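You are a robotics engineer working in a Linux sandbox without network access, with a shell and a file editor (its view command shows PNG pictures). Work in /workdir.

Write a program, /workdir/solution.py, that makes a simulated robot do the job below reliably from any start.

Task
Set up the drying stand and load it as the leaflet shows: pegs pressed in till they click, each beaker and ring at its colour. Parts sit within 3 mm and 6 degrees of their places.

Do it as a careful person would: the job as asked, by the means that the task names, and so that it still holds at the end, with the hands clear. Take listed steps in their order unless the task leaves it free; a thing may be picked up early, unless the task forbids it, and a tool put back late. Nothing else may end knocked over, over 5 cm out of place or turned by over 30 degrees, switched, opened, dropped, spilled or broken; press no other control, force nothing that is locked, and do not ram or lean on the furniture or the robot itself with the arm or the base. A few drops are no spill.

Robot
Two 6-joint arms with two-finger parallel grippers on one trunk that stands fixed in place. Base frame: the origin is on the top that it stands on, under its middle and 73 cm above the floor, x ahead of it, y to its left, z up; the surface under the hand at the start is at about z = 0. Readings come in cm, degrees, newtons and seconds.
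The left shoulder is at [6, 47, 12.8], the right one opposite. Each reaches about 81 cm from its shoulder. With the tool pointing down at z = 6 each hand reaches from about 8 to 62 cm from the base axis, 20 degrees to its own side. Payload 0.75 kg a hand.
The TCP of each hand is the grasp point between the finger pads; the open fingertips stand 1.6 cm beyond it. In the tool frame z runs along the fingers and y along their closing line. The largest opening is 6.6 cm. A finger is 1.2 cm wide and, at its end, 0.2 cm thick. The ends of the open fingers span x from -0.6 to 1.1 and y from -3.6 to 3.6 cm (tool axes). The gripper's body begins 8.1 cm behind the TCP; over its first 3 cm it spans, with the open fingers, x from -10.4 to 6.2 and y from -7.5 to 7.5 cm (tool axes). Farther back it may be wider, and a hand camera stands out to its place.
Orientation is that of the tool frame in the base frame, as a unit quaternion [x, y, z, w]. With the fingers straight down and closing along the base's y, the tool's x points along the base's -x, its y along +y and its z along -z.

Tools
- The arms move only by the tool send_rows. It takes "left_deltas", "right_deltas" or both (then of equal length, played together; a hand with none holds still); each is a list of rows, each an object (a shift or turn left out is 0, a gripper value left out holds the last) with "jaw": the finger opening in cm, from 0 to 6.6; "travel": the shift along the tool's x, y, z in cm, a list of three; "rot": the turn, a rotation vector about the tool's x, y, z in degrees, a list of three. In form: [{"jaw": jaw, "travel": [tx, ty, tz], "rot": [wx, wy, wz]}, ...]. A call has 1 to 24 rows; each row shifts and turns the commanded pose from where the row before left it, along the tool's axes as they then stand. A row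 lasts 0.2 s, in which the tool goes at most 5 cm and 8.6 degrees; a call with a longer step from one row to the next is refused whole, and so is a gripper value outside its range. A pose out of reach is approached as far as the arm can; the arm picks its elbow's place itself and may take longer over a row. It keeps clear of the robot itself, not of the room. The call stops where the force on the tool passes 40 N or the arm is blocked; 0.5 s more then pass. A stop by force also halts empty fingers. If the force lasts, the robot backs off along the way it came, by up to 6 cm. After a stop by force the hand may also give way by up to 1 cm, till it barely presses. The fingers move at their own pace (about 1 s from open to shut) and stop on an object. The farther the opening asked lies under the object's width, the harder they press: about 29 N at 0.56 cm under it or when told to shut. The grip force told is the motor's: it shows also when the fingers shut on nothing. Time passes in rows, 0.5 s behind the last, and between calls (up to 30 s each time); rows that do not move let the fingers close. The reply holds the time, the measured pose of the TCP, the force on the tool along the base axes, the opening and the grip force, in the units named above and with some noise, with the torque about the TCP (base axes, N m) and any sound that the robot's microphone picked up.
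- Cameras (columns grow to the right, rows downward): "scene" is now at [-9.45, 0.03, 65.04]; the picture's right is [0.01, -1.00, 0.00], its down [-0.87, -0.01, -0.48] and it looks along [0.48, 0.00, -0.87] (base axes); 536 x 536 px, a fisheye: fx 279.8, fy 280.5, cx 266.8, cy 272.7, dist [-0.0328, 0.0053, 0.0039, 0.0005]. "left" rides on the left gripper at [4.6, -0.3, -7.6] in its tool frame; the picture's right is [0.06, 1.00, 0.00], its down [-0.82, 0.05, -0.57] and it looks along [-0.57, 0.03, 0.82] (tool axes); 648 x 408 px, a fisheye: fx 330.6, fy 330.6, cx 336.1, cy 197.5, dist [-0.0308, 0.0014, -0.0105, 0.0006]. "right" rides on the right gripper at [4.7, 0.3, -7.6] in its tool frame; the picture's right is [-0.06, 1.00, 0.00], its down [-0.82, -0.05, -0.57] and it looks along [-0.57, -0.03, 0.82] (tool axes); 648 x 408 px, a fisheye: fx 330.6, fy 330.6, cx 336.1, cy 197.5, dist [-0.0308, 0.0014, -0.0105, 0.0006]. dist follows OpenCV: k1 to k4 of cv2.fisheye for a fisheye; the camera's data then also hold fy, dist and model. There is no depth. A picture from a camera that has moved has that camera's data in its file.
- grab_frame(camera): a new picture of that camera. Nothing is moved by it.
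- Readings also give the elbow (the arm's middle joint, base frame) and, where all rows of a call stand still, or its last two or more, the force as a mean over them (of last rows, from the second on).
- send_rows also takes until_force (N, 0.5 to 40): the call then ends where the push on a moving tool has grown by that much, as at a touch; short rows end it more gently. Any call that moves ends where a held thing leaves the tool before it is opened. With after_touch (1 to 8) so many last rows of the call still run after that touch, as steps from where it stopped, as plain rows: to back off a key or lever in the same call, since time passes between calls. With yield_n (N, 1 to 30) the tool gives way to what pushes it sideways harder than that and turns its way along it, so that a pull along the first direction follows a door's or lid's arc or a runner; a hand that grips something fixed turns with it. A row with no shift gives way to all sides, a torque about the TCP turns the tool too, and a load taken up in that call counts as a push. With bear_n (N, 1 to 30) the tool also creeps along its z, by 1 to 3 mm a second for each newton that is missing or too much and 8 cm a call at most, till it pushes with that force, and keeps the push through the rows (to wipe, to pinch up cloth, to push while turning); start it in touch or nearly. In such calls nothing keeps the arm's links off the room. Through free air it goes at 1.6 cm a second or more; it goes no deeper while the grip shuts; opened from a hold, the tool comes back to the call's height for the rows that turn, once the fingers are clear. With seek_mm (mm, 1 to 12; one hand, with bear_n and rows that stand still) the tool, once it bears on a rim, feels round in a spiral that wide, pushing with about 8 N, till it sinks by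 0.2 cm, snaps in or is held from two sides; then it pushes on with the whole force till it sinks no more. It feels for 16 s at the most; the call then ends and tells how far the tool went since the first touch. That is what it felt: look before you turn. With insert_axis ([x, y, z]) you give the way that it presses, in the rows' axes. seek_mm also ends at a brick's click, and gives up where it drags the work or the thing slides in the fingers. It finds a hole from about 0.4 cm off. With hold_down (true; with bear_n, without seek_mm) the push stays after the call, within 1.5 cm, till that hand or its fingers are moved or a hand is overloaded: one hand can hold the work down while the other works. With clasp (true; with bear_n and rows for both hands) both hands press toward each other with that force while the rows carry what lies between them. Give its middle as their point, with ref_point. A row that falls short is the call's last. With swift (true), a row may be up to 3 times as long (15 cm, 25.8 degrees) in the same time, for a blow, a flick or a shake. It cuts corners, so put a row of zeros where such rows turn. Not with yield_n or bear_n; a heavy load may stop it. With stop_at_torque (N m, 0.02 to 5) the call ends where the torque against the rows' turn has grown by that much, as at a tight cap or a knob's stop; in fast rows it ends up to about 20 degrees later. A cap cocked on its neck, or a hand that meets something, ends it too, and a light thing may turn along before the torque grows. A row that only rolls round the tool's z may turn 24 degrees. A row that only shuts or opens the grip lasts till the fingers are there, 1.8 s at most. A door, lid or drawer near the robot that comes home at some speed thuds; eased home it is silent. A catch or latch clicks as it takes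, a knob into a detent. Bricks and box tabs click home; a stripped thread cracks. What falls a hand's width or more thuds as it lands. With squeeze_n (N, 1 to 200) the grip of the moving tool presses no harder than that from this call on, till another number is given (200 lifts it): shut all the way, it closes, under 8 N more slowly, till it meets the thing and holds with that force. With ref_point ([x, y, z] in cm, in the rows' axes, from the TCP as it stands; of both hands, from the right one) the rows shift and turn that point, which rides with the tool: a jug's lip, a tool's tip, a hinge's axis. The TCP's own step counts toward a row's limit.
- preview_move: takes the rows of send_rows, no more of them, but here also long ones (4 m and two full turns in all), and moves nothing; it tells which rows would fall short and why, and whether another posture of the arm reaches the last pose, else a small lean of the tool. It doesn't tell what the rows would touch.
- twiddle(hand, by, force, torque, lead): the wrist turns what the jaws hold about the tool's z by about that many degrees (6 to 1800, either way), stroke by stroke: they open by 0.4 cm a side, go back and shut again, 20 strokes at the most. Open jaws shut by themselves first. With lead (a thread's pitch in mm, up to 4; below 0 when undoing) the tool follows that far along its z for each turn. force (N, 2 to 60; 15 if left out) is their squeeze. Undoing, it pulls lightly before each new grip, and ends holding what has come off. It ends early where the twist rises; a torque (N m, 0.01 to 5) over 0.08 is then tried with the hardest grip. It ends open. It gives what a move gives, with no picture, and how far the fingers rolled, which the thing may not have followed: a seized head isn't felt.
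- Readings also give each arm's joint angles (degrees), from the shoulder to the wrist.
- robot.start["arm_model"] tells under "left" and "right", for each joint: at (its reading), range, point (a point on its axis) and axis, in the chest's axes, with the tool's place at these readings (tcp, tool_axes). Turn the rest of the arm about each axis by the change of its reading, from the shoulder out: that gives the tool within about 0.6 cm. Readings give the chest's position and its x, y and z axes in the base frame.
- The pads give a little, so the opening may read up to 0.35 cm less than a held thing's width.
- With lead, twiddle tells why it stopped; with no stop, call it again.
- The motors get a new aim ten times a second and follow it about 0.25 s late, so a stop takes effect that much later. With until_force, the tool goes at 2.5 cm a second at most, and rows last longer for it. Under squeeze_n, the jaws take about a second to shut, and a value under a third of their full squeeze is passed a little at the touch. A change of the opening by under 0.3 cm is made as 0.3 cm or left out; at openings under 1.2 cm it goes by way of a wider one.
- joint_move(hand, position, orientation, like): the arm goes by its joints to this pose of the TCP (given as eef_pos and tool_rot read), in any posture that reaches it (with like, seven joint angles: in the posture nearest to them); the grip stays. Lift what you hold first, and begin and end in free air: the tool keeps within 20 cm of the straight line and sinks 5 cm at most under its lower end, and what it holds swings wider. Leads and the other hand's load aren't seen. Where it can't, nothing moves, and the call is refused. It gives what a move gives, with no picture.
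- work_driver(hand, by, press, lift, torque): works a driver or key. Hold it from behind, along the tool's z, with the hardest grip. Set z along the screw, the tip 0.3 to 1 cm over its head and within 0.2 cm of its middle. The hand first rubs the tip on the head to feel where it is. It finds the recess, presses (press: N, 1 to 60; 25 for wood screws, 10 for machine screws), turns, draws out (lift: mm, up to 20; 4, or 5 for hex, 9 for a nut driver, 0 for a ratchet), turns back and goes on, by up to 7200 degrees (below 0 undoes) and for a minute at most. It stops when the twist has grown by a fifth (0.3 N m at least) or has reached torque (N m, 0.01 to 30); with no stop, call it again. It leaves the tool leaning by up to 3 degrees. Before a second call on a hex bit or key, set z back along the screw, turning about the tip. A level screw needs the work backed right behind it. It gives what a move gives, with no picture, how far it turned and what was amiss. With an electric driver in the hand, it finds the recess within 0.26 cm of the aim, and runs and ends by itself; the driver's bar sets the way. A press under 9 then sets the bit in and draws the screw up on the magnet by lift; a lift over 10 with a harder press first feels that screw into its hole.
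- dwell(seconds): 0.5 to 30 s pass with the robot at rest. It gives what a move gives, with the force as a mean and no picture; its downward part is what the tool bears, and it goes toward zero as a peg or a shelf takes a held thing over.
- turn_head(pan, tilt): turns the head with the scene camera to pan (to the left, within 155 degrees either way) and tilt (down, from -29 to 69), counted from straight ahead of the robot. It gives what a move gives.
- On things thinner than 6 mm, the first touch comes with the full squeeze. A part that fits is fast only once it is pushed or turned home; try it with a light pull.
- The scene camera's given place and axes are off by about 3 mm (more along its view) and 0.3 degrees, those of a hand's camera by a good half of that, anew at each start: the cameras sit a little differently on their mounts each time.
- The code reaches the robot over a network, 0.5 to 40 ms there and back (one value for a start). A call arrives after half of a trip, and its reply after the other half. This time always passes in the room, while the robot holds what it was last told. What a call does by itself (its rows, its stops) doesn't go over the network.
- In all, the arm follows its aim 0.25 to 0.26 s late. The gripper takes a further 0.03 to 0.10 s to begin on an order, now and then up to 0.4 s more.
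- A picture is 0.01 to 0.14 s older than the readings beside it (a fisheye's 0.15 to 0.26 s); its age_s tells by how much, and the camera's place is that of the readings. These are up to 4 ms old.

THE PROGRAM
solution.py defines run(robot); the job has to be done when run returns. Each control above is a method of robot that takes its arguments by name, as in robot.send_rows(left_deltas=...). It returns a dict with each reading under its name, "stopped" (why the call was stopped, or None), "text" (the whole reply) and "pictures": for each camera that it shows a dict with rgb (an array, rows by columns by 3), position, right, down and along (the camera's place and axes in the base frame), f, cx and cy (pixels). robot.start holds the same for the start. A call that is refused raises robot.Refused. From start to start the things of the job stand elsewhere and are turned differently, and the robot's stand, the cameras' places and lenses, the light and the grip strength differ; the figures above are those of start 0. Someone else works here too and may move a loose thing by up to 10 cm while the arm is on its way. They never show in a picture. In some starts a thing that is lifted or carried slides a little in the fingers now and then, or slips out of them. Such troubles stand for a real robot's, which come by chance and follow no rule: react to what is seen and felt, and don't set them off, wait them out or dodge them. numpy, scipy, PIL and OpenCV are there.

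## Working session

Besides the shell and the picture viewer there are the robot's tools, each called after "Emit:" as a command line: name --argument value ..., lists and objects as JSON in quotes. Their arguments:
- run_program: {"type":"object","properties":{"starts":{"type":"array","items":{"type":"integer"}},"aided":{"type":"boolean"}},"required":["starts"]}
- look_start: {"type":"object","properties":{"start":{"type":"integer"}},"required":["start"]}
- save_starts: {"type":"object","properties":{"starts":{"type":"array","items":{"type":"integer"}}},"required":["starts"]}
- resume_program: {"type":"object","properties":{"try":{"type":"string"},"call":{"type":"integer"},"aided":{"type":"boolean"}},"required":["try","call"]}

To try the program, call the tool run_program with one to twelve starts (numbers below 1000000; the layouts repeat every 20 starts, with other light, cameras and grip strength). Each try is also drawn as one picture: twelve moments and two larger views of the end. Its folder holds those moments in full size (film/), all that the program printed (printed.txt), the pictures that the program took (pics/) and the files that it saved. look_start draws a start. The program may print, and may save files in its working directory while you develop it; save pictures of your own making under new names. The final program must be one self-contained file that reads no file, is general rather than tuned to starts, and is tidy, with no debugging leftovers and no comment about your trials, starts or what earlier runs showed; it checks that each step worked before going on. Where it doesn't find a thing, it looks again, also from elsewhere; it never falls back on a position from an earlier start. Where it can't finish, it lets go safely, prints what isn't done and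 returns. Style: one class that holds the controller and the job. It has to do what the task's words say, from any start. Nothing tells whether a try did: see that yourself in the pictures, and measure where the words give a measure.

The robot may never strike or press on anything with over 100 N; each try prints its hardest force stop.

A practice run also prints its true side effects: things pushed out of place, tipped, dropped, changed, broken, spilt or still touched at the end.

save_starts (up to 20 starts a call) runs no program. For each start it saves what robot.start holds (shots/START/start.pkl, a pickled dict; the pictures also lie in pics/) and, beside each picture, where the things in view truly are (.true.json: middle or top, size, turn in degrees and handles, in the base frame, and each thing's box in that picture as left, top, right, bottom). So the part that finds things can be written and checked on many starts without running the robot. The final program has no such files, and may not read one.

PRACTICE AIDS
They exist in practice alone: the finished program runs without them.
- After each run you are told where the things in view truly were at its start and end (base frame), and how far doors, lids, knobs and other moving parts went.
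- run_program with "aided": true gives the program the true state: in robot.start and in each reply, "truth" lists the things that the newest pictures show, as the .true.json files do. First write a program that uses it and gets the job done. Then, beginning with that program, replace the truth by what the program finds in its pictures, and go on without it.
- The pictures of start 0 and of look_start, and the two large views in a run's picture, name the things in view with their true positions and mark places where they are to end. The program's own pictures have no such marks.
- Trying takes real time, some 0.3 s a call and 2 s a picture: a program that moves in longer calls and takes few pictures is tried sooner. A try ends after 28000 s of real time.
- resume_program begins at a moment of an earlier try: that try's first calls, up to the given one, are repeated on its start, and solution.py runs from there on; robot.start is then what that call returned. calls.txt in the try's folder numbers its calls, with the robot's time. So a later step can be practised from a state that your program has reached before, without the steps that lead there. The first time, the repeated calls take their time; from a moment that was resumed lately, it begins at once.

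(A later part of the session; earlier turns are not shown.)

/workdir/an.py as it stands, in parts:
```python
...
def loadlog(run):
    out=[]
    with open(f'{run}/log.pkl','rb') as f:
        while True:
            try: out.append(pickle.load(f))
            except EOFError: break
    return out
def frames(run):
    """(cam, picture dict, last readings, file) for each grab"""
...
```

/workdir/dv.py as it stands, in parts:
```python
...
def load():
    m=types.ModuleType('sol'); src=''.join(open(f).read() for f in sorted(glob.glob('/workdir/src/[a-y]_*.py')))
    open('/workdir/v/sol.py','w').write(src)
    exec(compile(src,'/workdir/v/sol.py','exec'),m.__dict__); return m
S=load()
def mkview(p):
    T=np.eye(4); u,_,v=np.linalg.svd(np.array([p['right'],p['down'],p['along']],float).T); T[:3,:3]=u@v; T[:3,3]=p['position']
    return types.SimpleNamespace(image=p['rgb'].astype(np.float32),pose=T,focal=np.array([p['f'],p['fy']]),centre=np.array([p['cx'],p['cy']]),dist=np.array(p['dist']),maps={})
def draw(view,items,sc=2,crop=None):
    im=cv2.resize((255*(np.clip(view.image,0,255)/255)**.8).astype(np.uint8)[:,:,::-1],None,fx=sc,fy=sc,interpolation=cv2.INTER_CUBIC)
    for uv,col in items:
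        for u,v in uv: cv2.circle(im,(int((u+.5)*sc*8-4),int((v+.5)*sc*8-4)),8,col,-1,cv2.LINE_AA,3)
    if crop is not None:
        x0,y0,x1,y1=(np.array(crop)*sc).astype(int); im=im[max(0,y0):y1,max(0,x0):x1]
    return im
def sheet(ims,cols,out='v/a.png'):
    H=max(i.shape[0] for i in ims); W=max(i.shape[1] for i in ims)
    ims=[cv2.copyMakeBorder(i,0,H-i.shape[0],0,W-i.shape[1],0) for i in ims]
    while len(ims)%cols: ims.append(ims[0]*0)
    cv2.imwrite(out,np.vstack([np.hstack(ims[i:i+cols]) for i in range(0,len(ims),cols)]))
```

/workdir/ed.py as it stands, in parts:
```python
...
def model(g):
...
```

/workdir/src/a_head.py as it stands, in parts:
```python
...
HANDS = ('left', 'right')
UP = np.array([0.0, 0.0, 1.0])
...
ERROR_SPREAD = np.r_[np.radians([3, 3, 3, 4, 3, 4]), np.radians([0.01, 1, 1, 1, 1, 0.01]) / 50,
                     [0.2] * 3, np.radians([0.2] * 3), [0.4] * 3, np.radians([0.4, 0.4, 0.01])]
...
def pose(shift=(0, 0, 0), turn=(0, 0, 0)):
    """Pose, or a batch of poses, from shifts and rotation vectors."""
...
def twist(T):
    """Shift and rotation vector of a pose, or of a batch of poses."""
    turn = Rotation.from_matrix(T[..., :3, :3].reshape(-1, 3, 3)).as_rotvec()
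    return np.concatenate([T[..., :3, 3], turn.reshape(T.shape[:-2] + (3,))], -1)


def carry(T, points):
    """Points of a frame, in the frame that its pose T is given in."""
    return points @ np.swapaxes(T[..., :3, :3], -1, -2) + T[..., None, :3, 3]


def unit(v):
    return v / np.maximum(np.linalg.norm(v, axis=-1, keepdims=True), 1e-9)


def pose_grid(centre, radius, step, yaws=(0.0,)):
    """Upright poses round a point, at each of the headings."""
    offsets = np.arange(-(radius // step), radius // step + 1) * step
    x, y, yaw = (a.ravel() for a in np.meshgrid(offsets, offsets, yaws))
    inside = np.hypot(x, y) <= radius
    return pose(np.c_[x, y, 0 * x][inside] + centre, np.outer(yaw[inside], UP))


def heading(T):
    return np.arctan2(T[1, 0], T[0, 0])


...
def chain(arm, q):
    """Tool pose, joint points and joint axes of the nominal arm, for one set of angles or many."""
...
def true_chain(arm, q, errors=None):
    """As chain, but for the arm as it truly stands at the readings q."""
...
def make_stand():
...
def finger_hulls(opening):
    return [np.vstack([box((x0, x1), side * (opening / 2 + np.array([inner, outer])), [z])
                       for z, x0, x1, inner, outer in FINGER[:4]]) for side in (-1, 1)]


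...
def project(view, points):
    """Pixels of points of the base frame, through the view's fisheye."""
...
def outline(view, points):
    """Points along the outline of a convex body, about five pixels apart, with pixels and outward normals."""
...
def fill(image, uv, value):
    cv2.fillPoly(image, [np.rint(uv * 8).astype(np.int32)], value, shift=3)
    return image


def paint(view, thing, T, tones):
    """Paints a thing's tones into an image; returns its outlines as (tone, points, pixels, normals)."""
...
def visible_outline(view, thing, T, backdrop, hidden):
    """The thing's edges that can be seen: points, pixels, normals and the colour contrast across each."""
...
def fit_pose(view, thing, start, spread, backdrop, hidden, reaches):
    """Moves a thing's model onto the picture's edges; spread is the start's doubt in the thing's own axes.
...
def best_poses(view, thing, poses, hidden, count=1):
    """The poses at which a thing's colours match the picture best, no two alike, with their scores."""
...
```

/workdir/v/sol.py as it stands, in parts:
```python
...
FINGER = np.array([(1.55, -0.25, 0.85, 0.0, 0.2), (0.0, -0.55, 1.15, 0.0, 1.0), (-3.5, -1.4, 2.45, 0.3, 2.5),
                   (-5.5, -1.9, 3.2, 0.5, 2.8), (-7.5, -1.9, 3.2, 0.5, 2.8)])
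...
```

View /workdir/v/a.png

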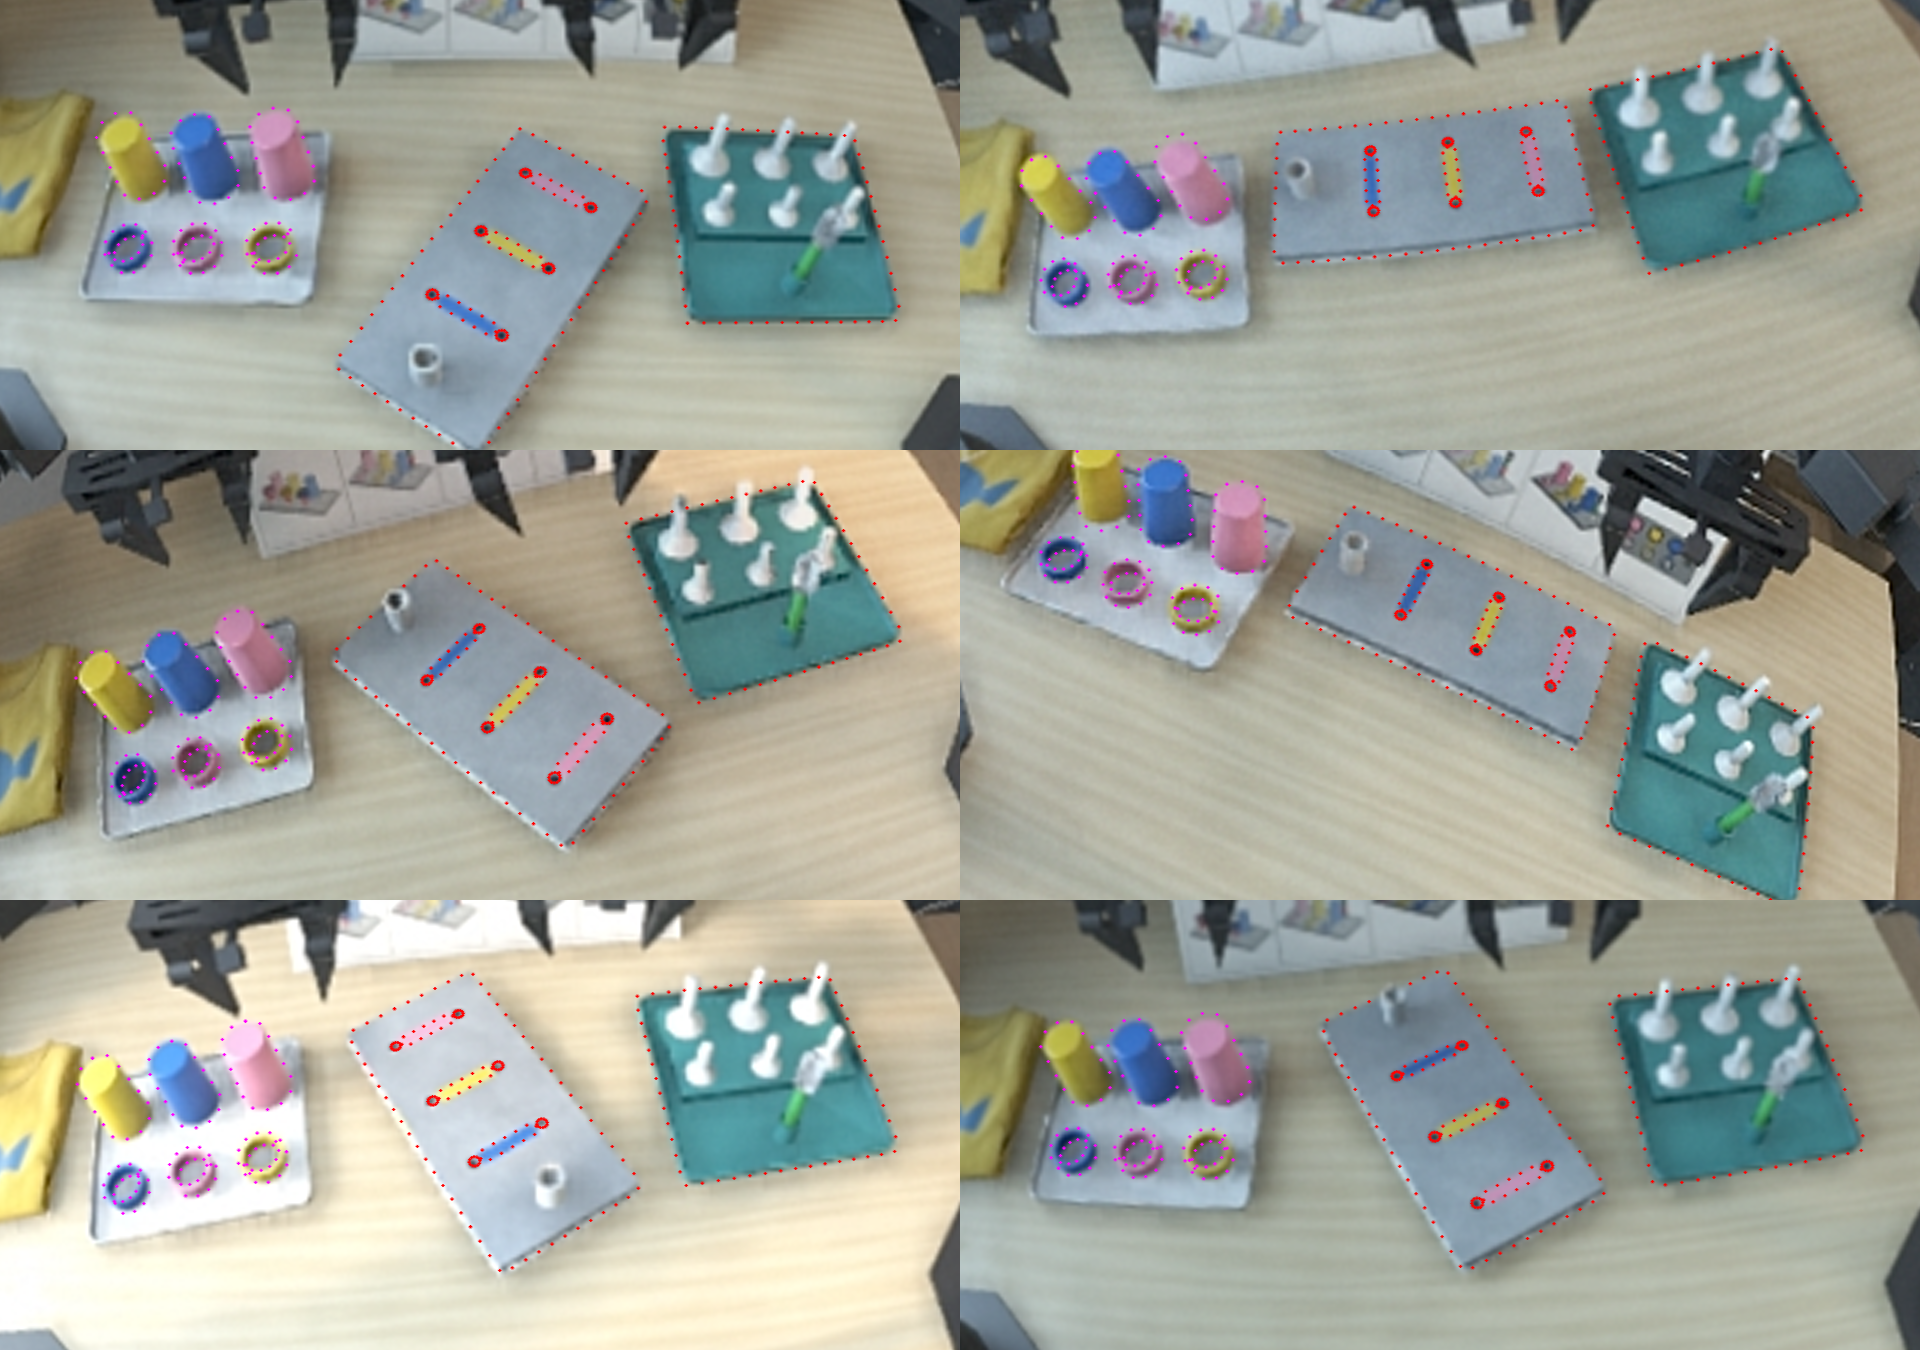

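```bash
cd /workdir && cat >> src/a_head.py <<'E'


# ---------------------------------------------------------------- calibration

def make_arm(model):
    """The six turning joints of an arm, from the robot's own description."""
    used = [i for i, axis in enumerate(model['arm']['axis']) if any(axis)]
    rest, limits, points, axes = (np.array(model['arm'][key], float)[used] for key in ('at', 'range', 'point', 'axis'))
    tool = pose(np.add(model['arm']['tcp'], model['chest']),
                Rotation.from_matrix(np.transpose(model['arm']['tool_axes'])).as_rotvec())
    return SimpleNamespace(used=used, rest=np.radians(rest), limits=np.radians(limits), points=points + model['chest'],
                           axes=unit(axes), rest_tool=tool, roll_sense=np.sign(axes[5] @ tool[:3, 2]),
                           errors=np.zeros(len(ERROR_SPREAD)))


def true_pose(arm, q, read, errors=None):
    """Where something that rides with the tool truly is, if it is read at that pose."""
    return true_chain(arm, q, errors)[0] @ np.linalg.inv(chain(arm, q)[0]) @ read


def true_camera(arm, q, read, errors=None):
    errors = arm.errors if errors is None else errors
    return true_pose(arm, q, read, errors) @ pose(errors[..., 12:15], errors[..., 15:18])


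def calibrate(arms, sightings, stand_pose):
    """Finds the arms' errors, and the stand's pose, that explain where the hand cameras saw the stand.

    Gives the stand's pose and how badly each sighting still disagrees, in standard deviations."""
    size = len(ERROR_SPREAD)
    spread = np.r_[ERROR_SPREAD, ERROR_SPREAD, 0.8, 0.8, np.radians(1)]
    x, jitter = np.zeros(len(spread)), np.diag(np.square([0.02] * 3 + [0.0006] * 3))
    for trust in (1e9, 1e9, 100, 30, 16, 16):
        normal, gradient, misfits = np.diag(spread ** -2.0), -x / spread ** 2, []
        for seen in sightings:
            mine = np.r_[np.arange(size) + size * HANDS.index(seen.hand), -3, -2, -1]
            trials = x[mine] + 1e-5 * np.eye(len(mine) + 1, len(mine), -1)
            stands = stand_pose @ pose(trials[:, -3:] * [1, 1, 0], np.outer(trials[:, -1], UP))
            cameras = true_camera(arms[seen.hand], seen.q, seen.read, trials[:, :size])
            miss = twist(np.linalg.inv(seen.stand) @ np.linalg.inv(cameras) @ stands)
            weight = np.linalg.inv(np.linalg.inv(seen.information + np.eye(6)) + jitter)
            misfits.append(np.sqrt(miss[0] @ weight @ miss[0]))
            weight /= 1 + misfits[-1] ** 2 / trust
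            J = (miss[1:] - miss[0]).T / 1e-5
            normal[np.ix_(mine, mine)] += J.T @ weight @ J
            gradient[mine] -= J.T @ weight @ miss[0]
        x += np.linalg.solve(normal, gradient)
    for i, hand in enumerate(HANDS):
        arms[hand].errors = x[size * i:size * (i + 1)]
    return stand_pose @ pose(x[-3:] * [1, 1, 0], x[-1] * UP), misfits
E
cat > t12.py <<'E'
from dv import *
NS=types.SimpleNamespace
def toolT(last,h): return S.pose(last[h+'_eef_pos'],S.Rotation.from_quat(last[h+'_tool_rot']).as_rotvec())
def hidmask(v,tool,op):
    m=np.zeros(v.image.shape[:2],np.uint8)
    for hull in S.finger_hulls(op): S.fill(m,S.outline(v,S.carry(tool,hull))[1],1)
    return cv2.dilate(m,np.ones((15,15)))>0
ims=[]; ALL={}
for run in ('runs/003_start0','runs/003_start12'):
    st=loadlog(run)[0][3]; fr=frames(run); t=[t for t in st['truth'] if 'stone' in t['name']][0]
    arms={h:S.make_arm(dict(arm=st['arm_model'][h],chest=st['chest position'])) for h in S.HANDS}
    stand=S.make_stand(); T0=S.pose(np.r_[t['centre'][:2],0],np.radians(t['yaw'])*S.UP); sight=[]
    for cam,p,last,f,_ in fr[1:]:
        if cam=='scene': continue
        v=mkview(p); q=np.radians(last[cam+'_joint angles'])[arms[cam].used]; tool=toolT(last,cam); hid=hidmask(v,tool,6.6); back=np.zeros(hid.shape,np.uint8); t0=time.time()
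        (P,sc),=S.best_poses(v,stand,S.pose_grid(T0[:3,3],9,.5,S.heading(T0)+np.radians(np.arange(-20,21,2.5))),hid)
        fit=S.fit_pose(v,stand,P,[2,2,2,.1,.1,.1],back,hid,(16,12,8,5,3,2))
        tones=back.copy(); S.paint(v,stand,fit.pose,tones); m=(tones==1)&~hid; c=np.median(v.image[m],0) if m.any() else np.ones(3)
        print(f[-14:],'%.2f share %.2f n %d'%(sc,fit.share,fit.count),np.log(c[:2]/c[1:]),c[1],S.twist(np.linalg.inv(T0)@fit.pose)*[1,1,1,57,57,57],'%.2f'%(time.time()-t0))
        if fit.share>.7 and fit.count>80: sight.append(NS(hand=cam,q=q,read=v.pose,stand=np.linalg.inv(v.pose)@fit.pose,information=fit.information,f=f))
        if run.endswith('t0') and len(ims)<6 and int(f.split('/')[-1][:3])%3==0:
            e=np.argwhere(cv2.morphologyEx(hid.astype(np.uint8),cv2.MORPH_GRADIENT,np.ones((2,2))))[::6,::-1]
            ims.append(draw(v,[(S.visible_outline(v,stand,fit.pose,back,hid)[1],(0,0,255)),(e,(0,255,0))],1.5))
    t0=time.time(); P,mis=S.calibrate(arms,sight,T0); print(time.time()-t0,np.array(mis),S.twist(np.linalg.inv(T0)@P))
    for h in S.HANDS: print(h,arms[h].errors/S.ERROR_SPREAD)
    ALL[run]=(sight,T0,st)
pickle.dump(ALL,open('v/sight.pkl','wb'))
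sheet(ims,2)
E
python3 t12.py
```

```text
/007_right.png 0.93 share 0.88 n 261 [-0.16 -0.12] 154.0 [-0.17  1.22 -0.24  2.11 -5.52 -9.18] 0.14
/011_right.png 1.00 share 0.98 n 255 [-0.16 -0.12] 136.0 [ 0.53  1.15 -0.1   1.43 -5.42 -8.48] 0.11
/014_right.png 0.68 share 0.94 n 216 [-0.17 -0.12] 148.0 [ 0.62  0.46  0.51  1.1  -3.93 -8.12] 0.11
/018_right.png 1.00 share 0.87 n 293 [-0.16 -0.12] 153.0 [ 0.5   0.04  0.39  0.13 -3.42 -7.73] 0.11
/021_right.png 0.68 share 0.98 n 219 [-0.17 -0.12] 151.0 [ 0.77  0.48  0.51  1.44 -4.02 -7.99] 0.11
/025_right.png 0.96 share 0.95 n 260 [-0.17 -0.12] 141.0 [ 1.16  1.    0.19  1.31 -4.18 -7.62] 0.11
/029_right.png 0.67 share 1.00 n 242 [-0.17 -0.11] 157.0 [ 0.52  0.57  0.5   1.31 -3.71 -8.17] 0.11
/032_right.png 0.92 share 0.97 n 276 [-0.16 -0.12] 154.0 [ 0.56  0.73  0.36  1.47 -5.08 -8.58] 0.12
/036_right.png 0.68 share 0.97 n 206 [-0.16 -0.11] 154.0 [ 0.94 -0.12  1.47  1.49 -3.83 -7.08] 0.11
/040_right.png 0.85 share 0.94 n 234 [-0.17 -0.12] 143.0 [ 0.99  2.03 -0.49  1.89 -4.21 -7.49] 0.12
/043_right.png 1.00 share 0.92 n 260 [-0.16 -0.11] 159.0 [ 0.36  0.76  0.16  1.71 -5.52 -8.84] 0.11
/047_right.png 0.58 share 0.93 n 239 [-0.16 -0.11] 159.0 [ 0.66 -0.46  1.29  1.48 -5.64 -7.69] 0.11
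/051_right.png 0.68 share 0.91 n 242 [-0.18 -0.11] 148.0 [ 0.63  1.8  -0.55  1.37 -4.66 -8.34] 0.11
/055_right.png 0.67 share 0.95 n 228 [-0.17 -0.11] 150.0 [ 0.88  0.71 -0.11  0.07 -3.27 -7.1 ] 0.11
/059_right.png 0.77 share 0.99 n 261 [-0.17 -0.12] 147.0 [ 0.68  0.87  0.47  1.53 -3.83 -8.06] 0.12
/062_right.png 0.76 share 0.98 n 280 [-0.17 -0.12] 154.0 [ 0.9   1.7  -0.3   1.18 -4.24 -7.79] 0.11
/066_right.png 1.00 share 0.98 n 249 [-0.15 -0.11] 161.0 [ 0.92  1.24 -0.13  1.61 -5.64 -8.1 ] 0.11
/069_right.png 0.81 share 0.95 n 211 [-0.16 -0.12] 154.0 [ 1.49  0.65  0.98  2.32 -4.38 -6.8 ] 0.12
/073_right.png 0.87 share 0.88 n 225 [-0.17 -0.11] 149.0 [ 0.93  1.26  0.22  1.74 -3.57 -7.21] 0.11
/077_right.png 0.67 share 0.95 n 190 [-0.16 -0.11] 151.0 [ 1.28  0.36  0.97  1.6  -4.05 -7.17] 0.10
/081_right.png 0.99 share 0.98 n 308 [-0.16 -0.11] 150.0 [ 0.57  0.65  0.78  2.29 -3.95 -7.86] 0.12
/084_right.png 0.85 share 0.88 n 230 [-0.15 -0.11] 151.0 [ 0.61  0.03  0.82  1.96 -6.03 -8.21] 0.11
/088_right.png 0.88 share 0.85 n 223 [-0.15 -0.11] 156.0 [ 0.35 -0.06  0.86  1.76 -5.83 -8.15] 0.11
/091_right.png 0.99 share 0.95 n 275 [-0.16 -0.11] 158.0 [ 0.54  1.26 -0.27  1.16 -4.95 -8.21] 0.11
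/095_right.png 0.60 share 0.99 n 252 [-0.17 -0.11] 156.0 [ 0.22  2.28 -0.96  1.51 -4.47 -8.32] 0.11
/099_right.png 0.67 share 0.99 n 216 [-0.17 -0.12] 137.0 [ 0.84  0.62  0.47  1.82 -4.1  -7.77] 0.12
/102_right.png 0.86 share 0.90 n 235 [-0.16 -0.11] 158.0 [ 0.54  0.49  0.51  1.41 -3.48 -7.82] 0.11
/106_right.png 0.92 share 0.97 n 302 [-0.17 -0.11] 135.0 [ 1.17  0.24 -0.27 -0.76 -3.99 -6.99] 0.12
s/112_left.png 1.00 share 0.94 n 264 [-0.21 -0.15] 166.0 [-1.24 -0.17  0.16 -2.96  2.01 -3.98] 0.11
s/116_left.png 0.35 share 0.97 n 163 [-0.22 -0.15] 164.0 [-1.11 -0.79  0.05 -2.87  2.79 -3.31] 0.11
s/119_left.png 1.00 share 0.99 n 266 [-0.21 -0.15] 156.0 [-0.65 -1.07 -0.63 -3.48  1.76 -3.14] 0.12
s/123_left.png 0.97 share 0.94 n 270 [-0.21 -0.15] 171.0 [-0.7  -0.35 -0.35 -3.03  1.61 -4.26] 0.11
s/126_left.png 0.87 share 0.98 n 254 [-0.21 -0.14] 165.0 [-0.55 -1.12 -0.84 -3.41  1.87 -3.22] 0.11
s/129_left.png 0.60 share 0.95 n 204 [-0.21 -0.15] 156.0 [-1.26 -0.74  0.39 -2.74  2.65 -3.42] 0.12
s/133_left.png 0.73 share 0.96 n 244 [-0.22 -0.15] 169.0 [-0.77 -0.49 -0.13 -2.43  1.73 -3.62] 0.12
s/136_left.png 1.00 share 0.95 n 311 [-0.21 -0.14] 176.0 [-0.82 -0.33 -0.3  -2.86  1.68 -4.13] 0.11
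s/140_left.png 1.00 share 0.99 n 304 [-0.21 -0.15] 158.0 [-0.69 -0.64 -0.31 -3.55  1.91 -3.68] 0.12
s/143_left.png 0.92 share 0.99 n 307 [-0.22 -0.15] 147.0 [-0.57 -0.46 -0.85 -2.2   1.79 -3.26] 0.12
s/147_left.png 1.00 share 1.00 n 265 [-0.21 -0.15] 179.0 [-1.76 -0.67  0.34 -2.44  2.26 -2.86] 0.11
s/150_left.png 1.00 share 0.98 n 264 [-0.21 -0.14] 173.0 [-0.6  -1.32 -0.86 -3.75  1.57 -3.04] 0.11
s/154_left.png 1.00 share 0.92 n 251 [-0.2  -0.15] 168.0 [-0.97 -0.08  0.01 -3.11  1.95 -4.42] 0.11
s/157_left.png 0.76 share 0.96 n 249 [-0.21 -0.15] 163.0 [-0.76 -1.01 -0.66 -3.05  1.59 -3.34] 0.11
s/160_left.png 0.59 share 0.96 n 254 [-0.21 -0.15] 180.0 [-0.6  -0.83 -0.56 -3.2   2.   -3.55] 0.11
s/164_left.png 1.00 share 0.99 n 256 [-0.22 -0.15] 159.0 [-0.73 -1.17 -0.69 -3.22  1.76 -3.05] 0.11
s/167_left.png 1.00 share 0.98 n 291 [-0.21 -0.15] 162.0 [-1.3  -0.55  0.07 -2.55  1.97 -3.54] 0.12
s/170_left.png 0.91 share 0.95 n 239 [-0.21 -0.15] 165.0 [-0.95 -0.56 -0.24 -2.1   1.36 -3.49] 0.12
s/174_left.png 0.94 share 0.94 n 239 [-0.21 -0.14] 172.0 [-0.17 -1.13 -1.26 -3.93  1.61 -3.8 ] 0.12
s/177_left.png 0.67 share 0.95 n 243 [-0.21 -0.15] 164.0 [-0.56 -0.56 -0.56 -3.44  1.84 -4.09] 0.11
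s/180_left.png 0.86 share 0.86 n 229 [-0.21 -0.14] 161.0 [-0.04 -1.26 -1.51 -4.23  1.3  -3.68] 0.11
s/183_left.png 1.00 share 0.98 n 265 [-0.21 -0.14] 171.0 [-0.8  -0.85 -0.51 -2.57  1.54 -3.01] 0.11
s/187_left.png 0.99 share 0.96 n 276 [-0.2  -0.14] 168.0 [-0.5  -0.79 -0.72 -3.52  1.41 -3.93] 0.11
s/190_left.png 0.89 share 0.91 n 233 [-0.21 -0.15] 160.0 [-0.28 -1.02 -1.06 -3.95  1.6  -3.84] 0.11
s/193_left.png 0.97 share 0.99 n 295 [-0.21 -0.15] 166.0 [-0.79 -0.99 -0.35 -3.05  1.74 -3.24] 0.11
s/197_left.png 0.81 share 0.91 n 235 [-0.21 -0.15] 165.0 [-0.72 -0.99 -1.06 -2.44  1.77 -3.25] 0.11
s/200_left.png 0.91 share 0.98 n 245 [-0.21 -0.14] 162.0 [ 0.04 -1.36 -1.6  -4.05  1.45 -3.39] 0.11
s/203_left.png 1.00 share 0.91 n 277 [-0.2  -0.15] 162.0 [-0.98 -0.67 -0.4  -2.72  1.61 -3.41] 0.11
s/210_left.png 0.04 share 0.17 n 15 [-0.07  0.07] 168.0 [ -2.43  -6.77   3.05  -2.79  -5.1  -18.13] 0.10
s/214_left.png 0.04 share 0.18 n 16 [-0.06  0.07] 155.0 [ -3.33  -6.98   2.59  -5.98  -3.4  -22.28] 0.10
s/217_left.png 0.04 share 0.16 n 14 [-0.08  0.05] 165.0 [ -2.36  -6.63   3.32  -1.13  -6.82 -14.97] 0.10
s/220_left.png 0.04 share 0.18 n 16 [-0.07  0.06] 170.0 [ -2.43  -6.7    3.02  -0.52  -5.44 -15.76] 0.11
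/221_right.png 0.79 share 0.76 n 183 [-0.16 -0.11] 140.0 [ 1.16  0.39  0.54  1.38 -4.23 -7.37] 0.11
s/224_left.png 0.04 share 0.12 n 11 [-0.08  0.05] 166.0 [ -2.33  -6.57   3.3   -0.1   -6.01 -13.13] 0.10
0.12012720108032227 [2.27 0.87 1.13 0.72 0.65 0.7  1.07 2.   2.22 0.59 1.95 1.62 0.72 1.25 1.66 1.61 0.65 1.38 0.62 1.19 0.94 3.01 1.36 0.84 1.71 1.69 1.11 1.32 1.39 2.03 0.79 1.11 1.54 1.88 1.68 0.74 2.25
 1.65 1.39 1.37 0.99 1.06 1.52 1.09 1.16 2.02 1.38 1.87 2.28 1.2  0.96 0.83 0.82 0.83 1.11 0.64 0.55] [-0.32  0.1   0.    0.    0.   -0.01]
left [-0.4   0.04 -0.14  0.94  0.04  0.46  0.    0.23 -0.01  0.05  0.22 -0.    0.54  0.2  -1.14 -1.52  0.67  0.37 -0.11  0.04  0.18 -0.44 -0.56  0.  ]
right [ 0.48 -0.06 -0.03 -1.09 -0.17 -1.46  0.    0.03 -0.17 -0.37 -0.04 -0.    0.03 -0.55  0.98 -0.87  0.42  0.17 -0.03  0.12 -0.85  0.02  0.33  0.  ]
/007_right.png 0.73 share 0.83 n 228 [-0.04 -0.06] 171.0 [ 0.18 -0.51  0.31 -1.66 -0.64 -2.01] 0.10
/011_right.png 0.99 share 0.88 n 244 [-0.04 -0.07] 174.0 [ 0.29 -0.85  0.18 -1.75 -0.63 -1.59] 0.10
/014_right.png 0.99 share 0.83 n 252 [-0.04 -0.06] 171.0 [ 0.3  -1.02  0.24 -1.9  -0.35 -1.28] 0.11
/018_right.png 0.67 share 0.81 n 198 [-0.03 -0.06] 164.0 [ 0.35 -1.08  0.12 -1.71 -0.57 -0.87] 0.10
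/021_right.png 0.91 share 0.86 n 237 [-0.03 -0.06] 175.0 [ 0.29 -1.01  0.23 -1.87 -0.4  -1.2 ] 0.10
/024_right.png 1.00 share 0.86 n 260 [-0.04 -0.06] 170.0 [ 0.31 -0.88  0.26 -1.72 -0.5  -1.43] 0.10
/028_right.png 0.87 share 0.82 n 223 [-0.04 -0.06] 164.0 [ 0.18 -0.81  0.32 -1.72 -0.55 -1.65] 0.10
/031_right.png 1.00 share 0.90 n 243 [-0.03 -0.06] 165.0 [ 0.02 -1.43  0.67 -1.54  0.22 -1.66] 0.10
/035_right.png 1.00 share 0.81 n 221 [-0.04 -0.06] 185.0 [ 0.48 -0.95 -0.31 -2.04 -0.74 -0.73] 0.10
/038_right.png 1.00 share 0.95 n 275 [-0.04 -0.06] 189.0 [ 0.16 -0.85  0.37 -1.99 -0.48 -1.7 ] 0.10
/042_right.png 0.82 share 0.76 n 182 [-0.04 -0.06] 168.0 [-0.31 -1.5   0.76 -0.07  0.04 -1.93] 0.10
/045_right.png 1.00 share 0.83 n 255 [-0.04 -0.06] 174.0 [ 0.42 -0.65 -0.29 -2.05 -0.89 -1.13] 0.10
/049_right.png 0.99 share 0.86 n 259 [-0.04 -0.06] 166.0 [ 0.11 -0.68  0.08 -2.29 -0.52 -1.25] 0.10
/052_right.png 0.92 share 0.84 n 231 [-0.04 -0.06] 173.0 [ 0.38 -0.69 -0.23 -2.1  -0.9  -0.93] 0.11
/056_right.png 0.97 share 0.85 n 211 [-0.04 -0.07] 173.0 [ 0.37 -0.98  0.16 -1.75 -0.66 -1.38] 0.10
/059_right.png 0.79 share 0.76 n 209 [-0.04 -0.06] 170.0 [ 0.   -0.78  0.29 -1.78 -0.27 -1.48] 0.10
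/063_right.png 0.99 share 0.80 n 206 [-0.04 -0.06] 167.0 [-0.23 -1.24  0.74 -0.29  0.28 -2.33] 0.10
/066_right.png 0.98 share 0.81 n 205 [-0.04 -0.06] 169.0 [-0.24 -1.27  0.74 -0.06  0.39 -2.4 ] 0.10
/070_right.png 1.00 share 0.82 n 222 [-0.04 -0.06] 165.0 [ 0.38 -0.84 -0.04 -1.84 -0.75 -1.29] 0.10
/073_right.png 1.00 share 0.85 n 245 [-0.04 -0.06] 191.0 [ 0.56 -0.58 -0.52 -1.88 -1.16 -1.09] 0.10
/077_right.png 0.91 share 0.88 n 212 [-0.03 -0.06] 166.0 [ 0.29 -1.03  0.16 -1.76 -0.4  -1.16] 0.10
/081_right.png 1.00 share 0.87 n 210 [-0.04 -0.06] 173.0 [ 0.78 -0.76 -0.63 -1.6  -1.57 -0.66] 0.10
/084_right.png 1.00 share 0.80 n 239 [-0.04 -0.07] 192.0 [ 0.12 -1.04  0.2  -1.89 -0.24 -1.22] 0.10
/088_right.png 0.73 share 0.94 n 226 [-0.04 -0.07] 160.0 [ 0.14 -1.08  0.39 -1.8  -0.62 -1.45] 0.11
/091_right.png 0.63 share 0.80 n 179 [-0.04 -0.06] 180.0 [ 0.39 -0.71 -0.04 -2.17 -0.78 -1.32] 0.11
/095_right.png 0.94 share 0.79 n 193 [-0.04 -0.06] 172.0 [ 0.19 -0.82  0.09 -2.08 -0.47 -1.31] 0.11
/099_right.png 1.00 share 0.90 n 250 [-0.04 -0.06] 187.0 [ 0.12 -1.27  0.52 -1.72  0.06 -1.51] 0.10
/102_right.png 0.86 share 0.84 n 233 [-0.04 -0.06] 169.0 [ 0.2  -0.76  0.23 -1.62 -0.55 -1.67] 0.10
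s/109_left.png 0.67 share 0.80 n 179 [-0.09 -0.07] 192.0 [ 0.42 -0.47 -0.06 -0.07 -1.76 -1.38] 0.11
s/112_left.png 0.65 share 0.82 n 196 [-0.1  -0.08] 186.0 [-0.02 -0.96 -0.57 -0.99 -1.23 -0.89] 0.10
s/116_left.png 0.94 share 0.86 n 235 [-0.09 -0.08] 179.0 [ 0.31 -0.71 -0.46 -1.57 -1.61 -1.01] 0.11
s/119_left.png 0.79 share 0.84 n 238 [-0.1  -0.07] 201.0 [-0.02 -0.42 -0.37 -1.34 -1.4  -0.94] 0.11
s/123_left.png 0.67 share 0.81 n 197 [-0.1  -0.07] 194.0 [ 0.21 -0.66 -0.37 -0.98 -1.4  -0.99] 0.10
s/126_left.png 1.00 share 0.85 n 231 [-0.09 -0.07] 183.0 [ 0.56 -0.67 -0.22 -0.96 -1.41 -1.58] 0.10
s/130_left.png 1.00 share 0.85 n 287 [-0.09 -0.07] 174.0 [ 0.1  -0.21  0.02  0.47 -2.02 -1.6 ] 0.11
s/133_left.png 1.00 share 0.83 n 210 [-0.1  -0.08] 214.0 [ 0.02 -0.82 -0.64 -1.72 -1.3  -1.43] 0.10
s/137_left.png 0.65 share 0.86 n 204 [-0.1  -0.08] 209.0 [ 0.01 -0.85 -0.57 -0.35 -1.08 -1.  ] 0.10
s/140_left.png 1.00 share 0.89 n 288 [-0.1  -0.08] 199.0 [ 0.16 -0.57 -0.35 -0.86 -1.8  -1.79] 0.10
s/143_left.png 0.73 share 0.76 n 186 [-0.1  -0.07] 198.0 [ 0.44 -0.59 -0.06  0.67 -1.26 -1.31] 0.10
s/147_left.png 0.89 share 0.83 n 215 [-0.1  -0.07] 184.0 [-0.2  -0.63 -0.63 -1.35 -0.6  -0.61] 0.10
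s/150_left.png 1.00 share 0.85 n 246 [-0.09 -0.07] 170.0 [ 0.54 -0.53 -0.22 -0.82 -1.22 -1.23] 0.10
s/153_left.png 0.64 share 0.86 n 218 [-0.1  -0.07] 173.0 [ 0.28 -0.53 -0.18 -0.28 -1.76 -1.31] 0.11
s/157_left.png 0.85 share 0.78 n 197 [-0.1  -0.07] 201.0 [ 0.55 -0.57 -0.16  0.17 -1.45 -1.38] 0.11
s/160_left.png 0.82 share 0.81 n 200 [-0.1  -0.08] 185.0 [-0.22 -0.68 -0.42 -1.42 -1.37 -1.14] 0.10
s/164_left.png 0.87 share 0.84 n 226 [-0.1  -0.08] 185.0 [ 0.3  -0.5  -0.34 -0.54 -1.54 -1.6 ] 0.10
s/167_left.png 0.81 share 0.79 n 201 [-0.09 -0.07] 193.0 [ 0.56 -0.16  0.09  0.28 -1.29 -1.  ] 0.10
s/170_left.png 1.00 share 0.86 n 225 [-0.1  -0.07] 185.0 [ 0.46 -0.63 -0.17 -0.74 -1.73 -1.85] 0.11
s/174_left.png 0.99 share 0.91 n 287 [-0.09 -0.07] 168.0 [ 0.25 -0.38 -0.3  -1.09 -1.21 -0.75] 0.11
s/177_left.png 1.00 share 0.72 n 186 [-0.09 -0.07] 196.0 [ 0.65 -0.07  0.06 -0.09 -1.36 -0.89] 0.10
s/180_left.png 0.92 share 0.86 n 248 [-0.1  -0.07] 183.0 [ 0.54 -0.56 -0.23 -0.78 -1.61 -1.58] 0.10
s/183_left.png 0.91 share 0.84 n 215 [-0.09 -0.07] 195.0 [ 0.3  -0.43 -0.2  -0.42 -1.37 -1.05] 0.10
s/187_left.png 0.94 share 0.77 n 213 [-0.1  -0.07] 194.0 [ 0.49 -0.28 -0.02  0.01 -1.29 -0.99] 0.10
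s/190_left.png 0.99 share 0.84 n 229 [-0.09 -0.08] 190.0 [ 0.52 -0.81 -0.39 -0.93 -1.52 -1.19] 0.10
s/193_left.png 0.86 share 0.84 n 205 [-0.09 -0.07] 169.0 [ 0.33 -0.32  0.06  1.17 -1.63 -1.69] 0.10
s/197_left.png 0.83 share 0.76 n 177 [-0.09 -0.06] 182.0 [ 0.75 -0.12  0.37  0.68 -1.55 -1.36] 0.10
s/200_left.png 0.99 share 0.82 n 225 [-0.1  -0.07] 191.0 [ 0.31 -0.49 -0.35 -1.11 -1.57 -1.44] 0.10
s/207_left.png 0.01 share 0.57 n 21 [-0.06  0.01] 177.0 [ -8.13   2.55  -0.06  -1.25  -7.68 -12.39] 0.09
s/210_left.png 0.01 share 0.54 n 21 [-0.05  0.05] 174.0 [ -9.43   2.46   0.01  -1.11  -6.59 -10.99] 0.09
s/213_left.png 0.01 share 0.58 n 22 [-0.05  0.02] 184.0 [ -8.64   2.73  -0.17  -1.25  -7.32 -11.99] 0.09
s/217_left.png 0.01 share 0.59 n 23 [-0.05  0.02] 173.0 [ -8.52   2.68  -0.14  -1.26  -7.43 -12.08] 0.09
/218_right.png 0.57 share 0.62 n 102 [-0.04 -0.06] 169.0 [ 0.15 -1.1   0.33 -1.61 -0.19 -1.21] 0.10
s/221_left.png 0.01 share 0.55 n 22 [-0.05  0.02] 173.0 [ -8.5    2.5   -0.04  -1.1   -7.3  -11.97] 0.09
0.1263139247894287 [ 1.04  0.79  0.9   0.56  1.17  1.51  1.58  3.02  1.55  1.55 12.79  1.66  1.37  0.9   0.83  1.69  7.3  10.82  0.94  1.54  0.71  0.93  0.7   2.98  0.68  0.57  2.32  1.5   0.88  1.27  0.95
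  1.15  0.54  1.46  1.69  1.11  2.08  1.79  1.9   0.96  1.17  1.39  1.44  1.44  2.09  1.7   1.58  2.05  3.7   1.1   1.01  1.59  0.86  1.58  1.54  1.29] [-0.03  0.06  0.    0.    0.   -0.01]
left [ 0.3  -0.01  0.06 -0.48 -0.32  0.44  0.   -0.16 -0.49  0.08  0.68 -0.    0.6  -0.06 -1.35 -0.53 -0.59 -0.5  -0.17 -0.21  0.27  0.51  0.99 -0.  ]
right [ 0.12  0.27 -0.28 -0.56  0.47 -0.07  0.   -0.31  0.31 -0.5  -0.33 -0.   -0.19 -0.47 -0.74 -0.12  0.03 -0.    0.14  0.24 -0.79  1.16  0.98  0.  ]
```

View /workdir/v/a.png

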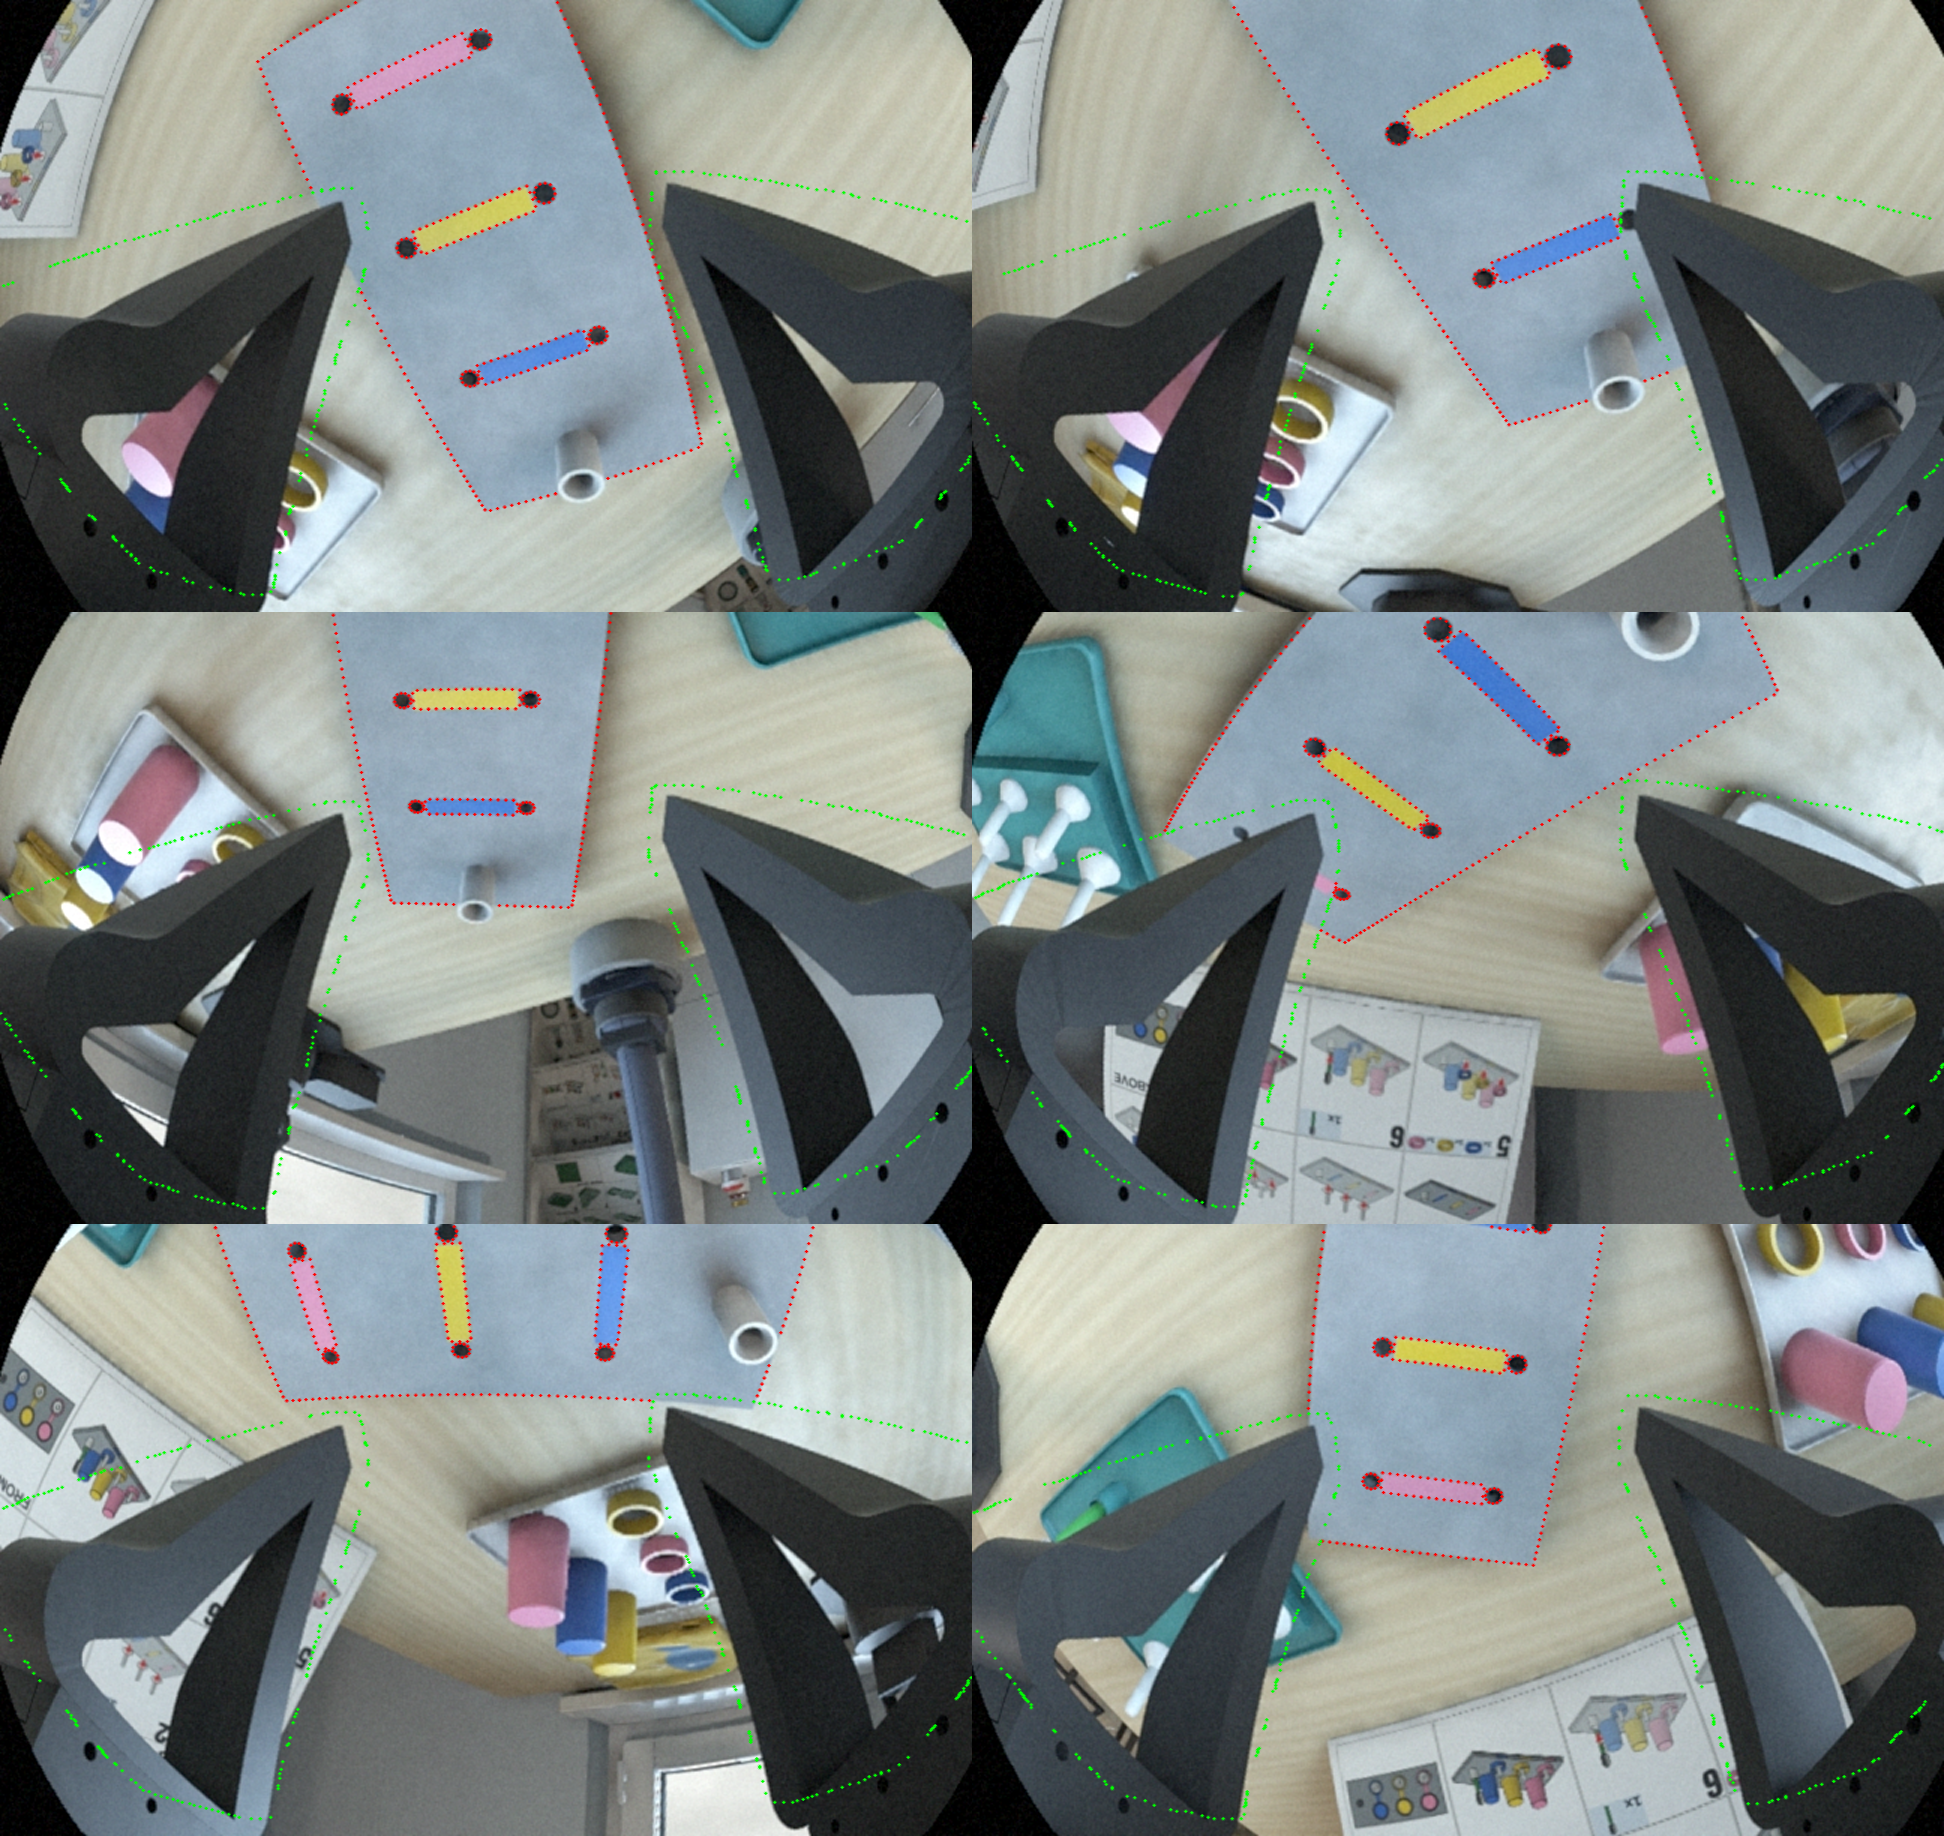

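```bash
cd /workdir && cat > t13.py <<'E'
from dv import *
def toolT(last,h): return S.pose(last[h+'_eef_pos'],S.Rotation.from_quat(last[h+'_tool_rot']).as_rotvec())
ALL=pickle.load(open('v/sight.pkl','rb')); ims=[]
run='runs/003_start12'; sight,T0,st=ALL[run]; fr={f:(cam,p,last) for cam,p,last,f,_ in frames(run)}; stand=S.make_stand()
for s in sight:
    if s.f[-13:-10] in ('042','063'):
        cam,p,last=fr[s.f]; v=mkview(p); hid=np.zeros(v.image.shape[:2],bool)
        ims.append(draw(v,[(S.visible_outline(v,stand,v.pose@s.stand,hid.astype(np.uint8),hid)[1],(0,0,255))],1.5))
for run in ALL:
    sight,T0,st=ALL[run]; arms={h:S.make_arm(dict(arm=st['arm_model'][h],chest=st['chest position'])) for h in S.HANDS}; S.calibrate(arms,sight,T0)
    for h in S.HANDS:
        F=[(p,last) for cam,p,last,f,_ in frames(run) if cam==h][:26]
        v=mkview(F[0][0]); v.image=np.percentile([p['rgb'] for p,_ in F],85,axis=0).astype(np.float32); e=arms[h].errors
        v.pose=np.linalg.inv(toolT(F[0][1],h))@v.pose@S.pose(e[12:15],e[15:18]); items=[]
        z=np.arange(-7.5,1.56,.1); G=[np.interp(z,S.FINGER[::-1,0],S.FINGER[::-1,k]) for k in range(5)]
        for side in (-1,1):
            for x,y,col in ((G[1],G[3],(0,0,255)),(G[2],G[3],(0,255,0)),(G[1],G[4],(255,0,255)),(G[2],G[4],(255,255,0))):
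                items.append((S.project(v,np.c_[x,side*(3.3+y),z]),col))
        ims.append(draw(v,items,1.5))
sheet(ims,2)
E
python3 t13.py
```

```text
(no output)
```

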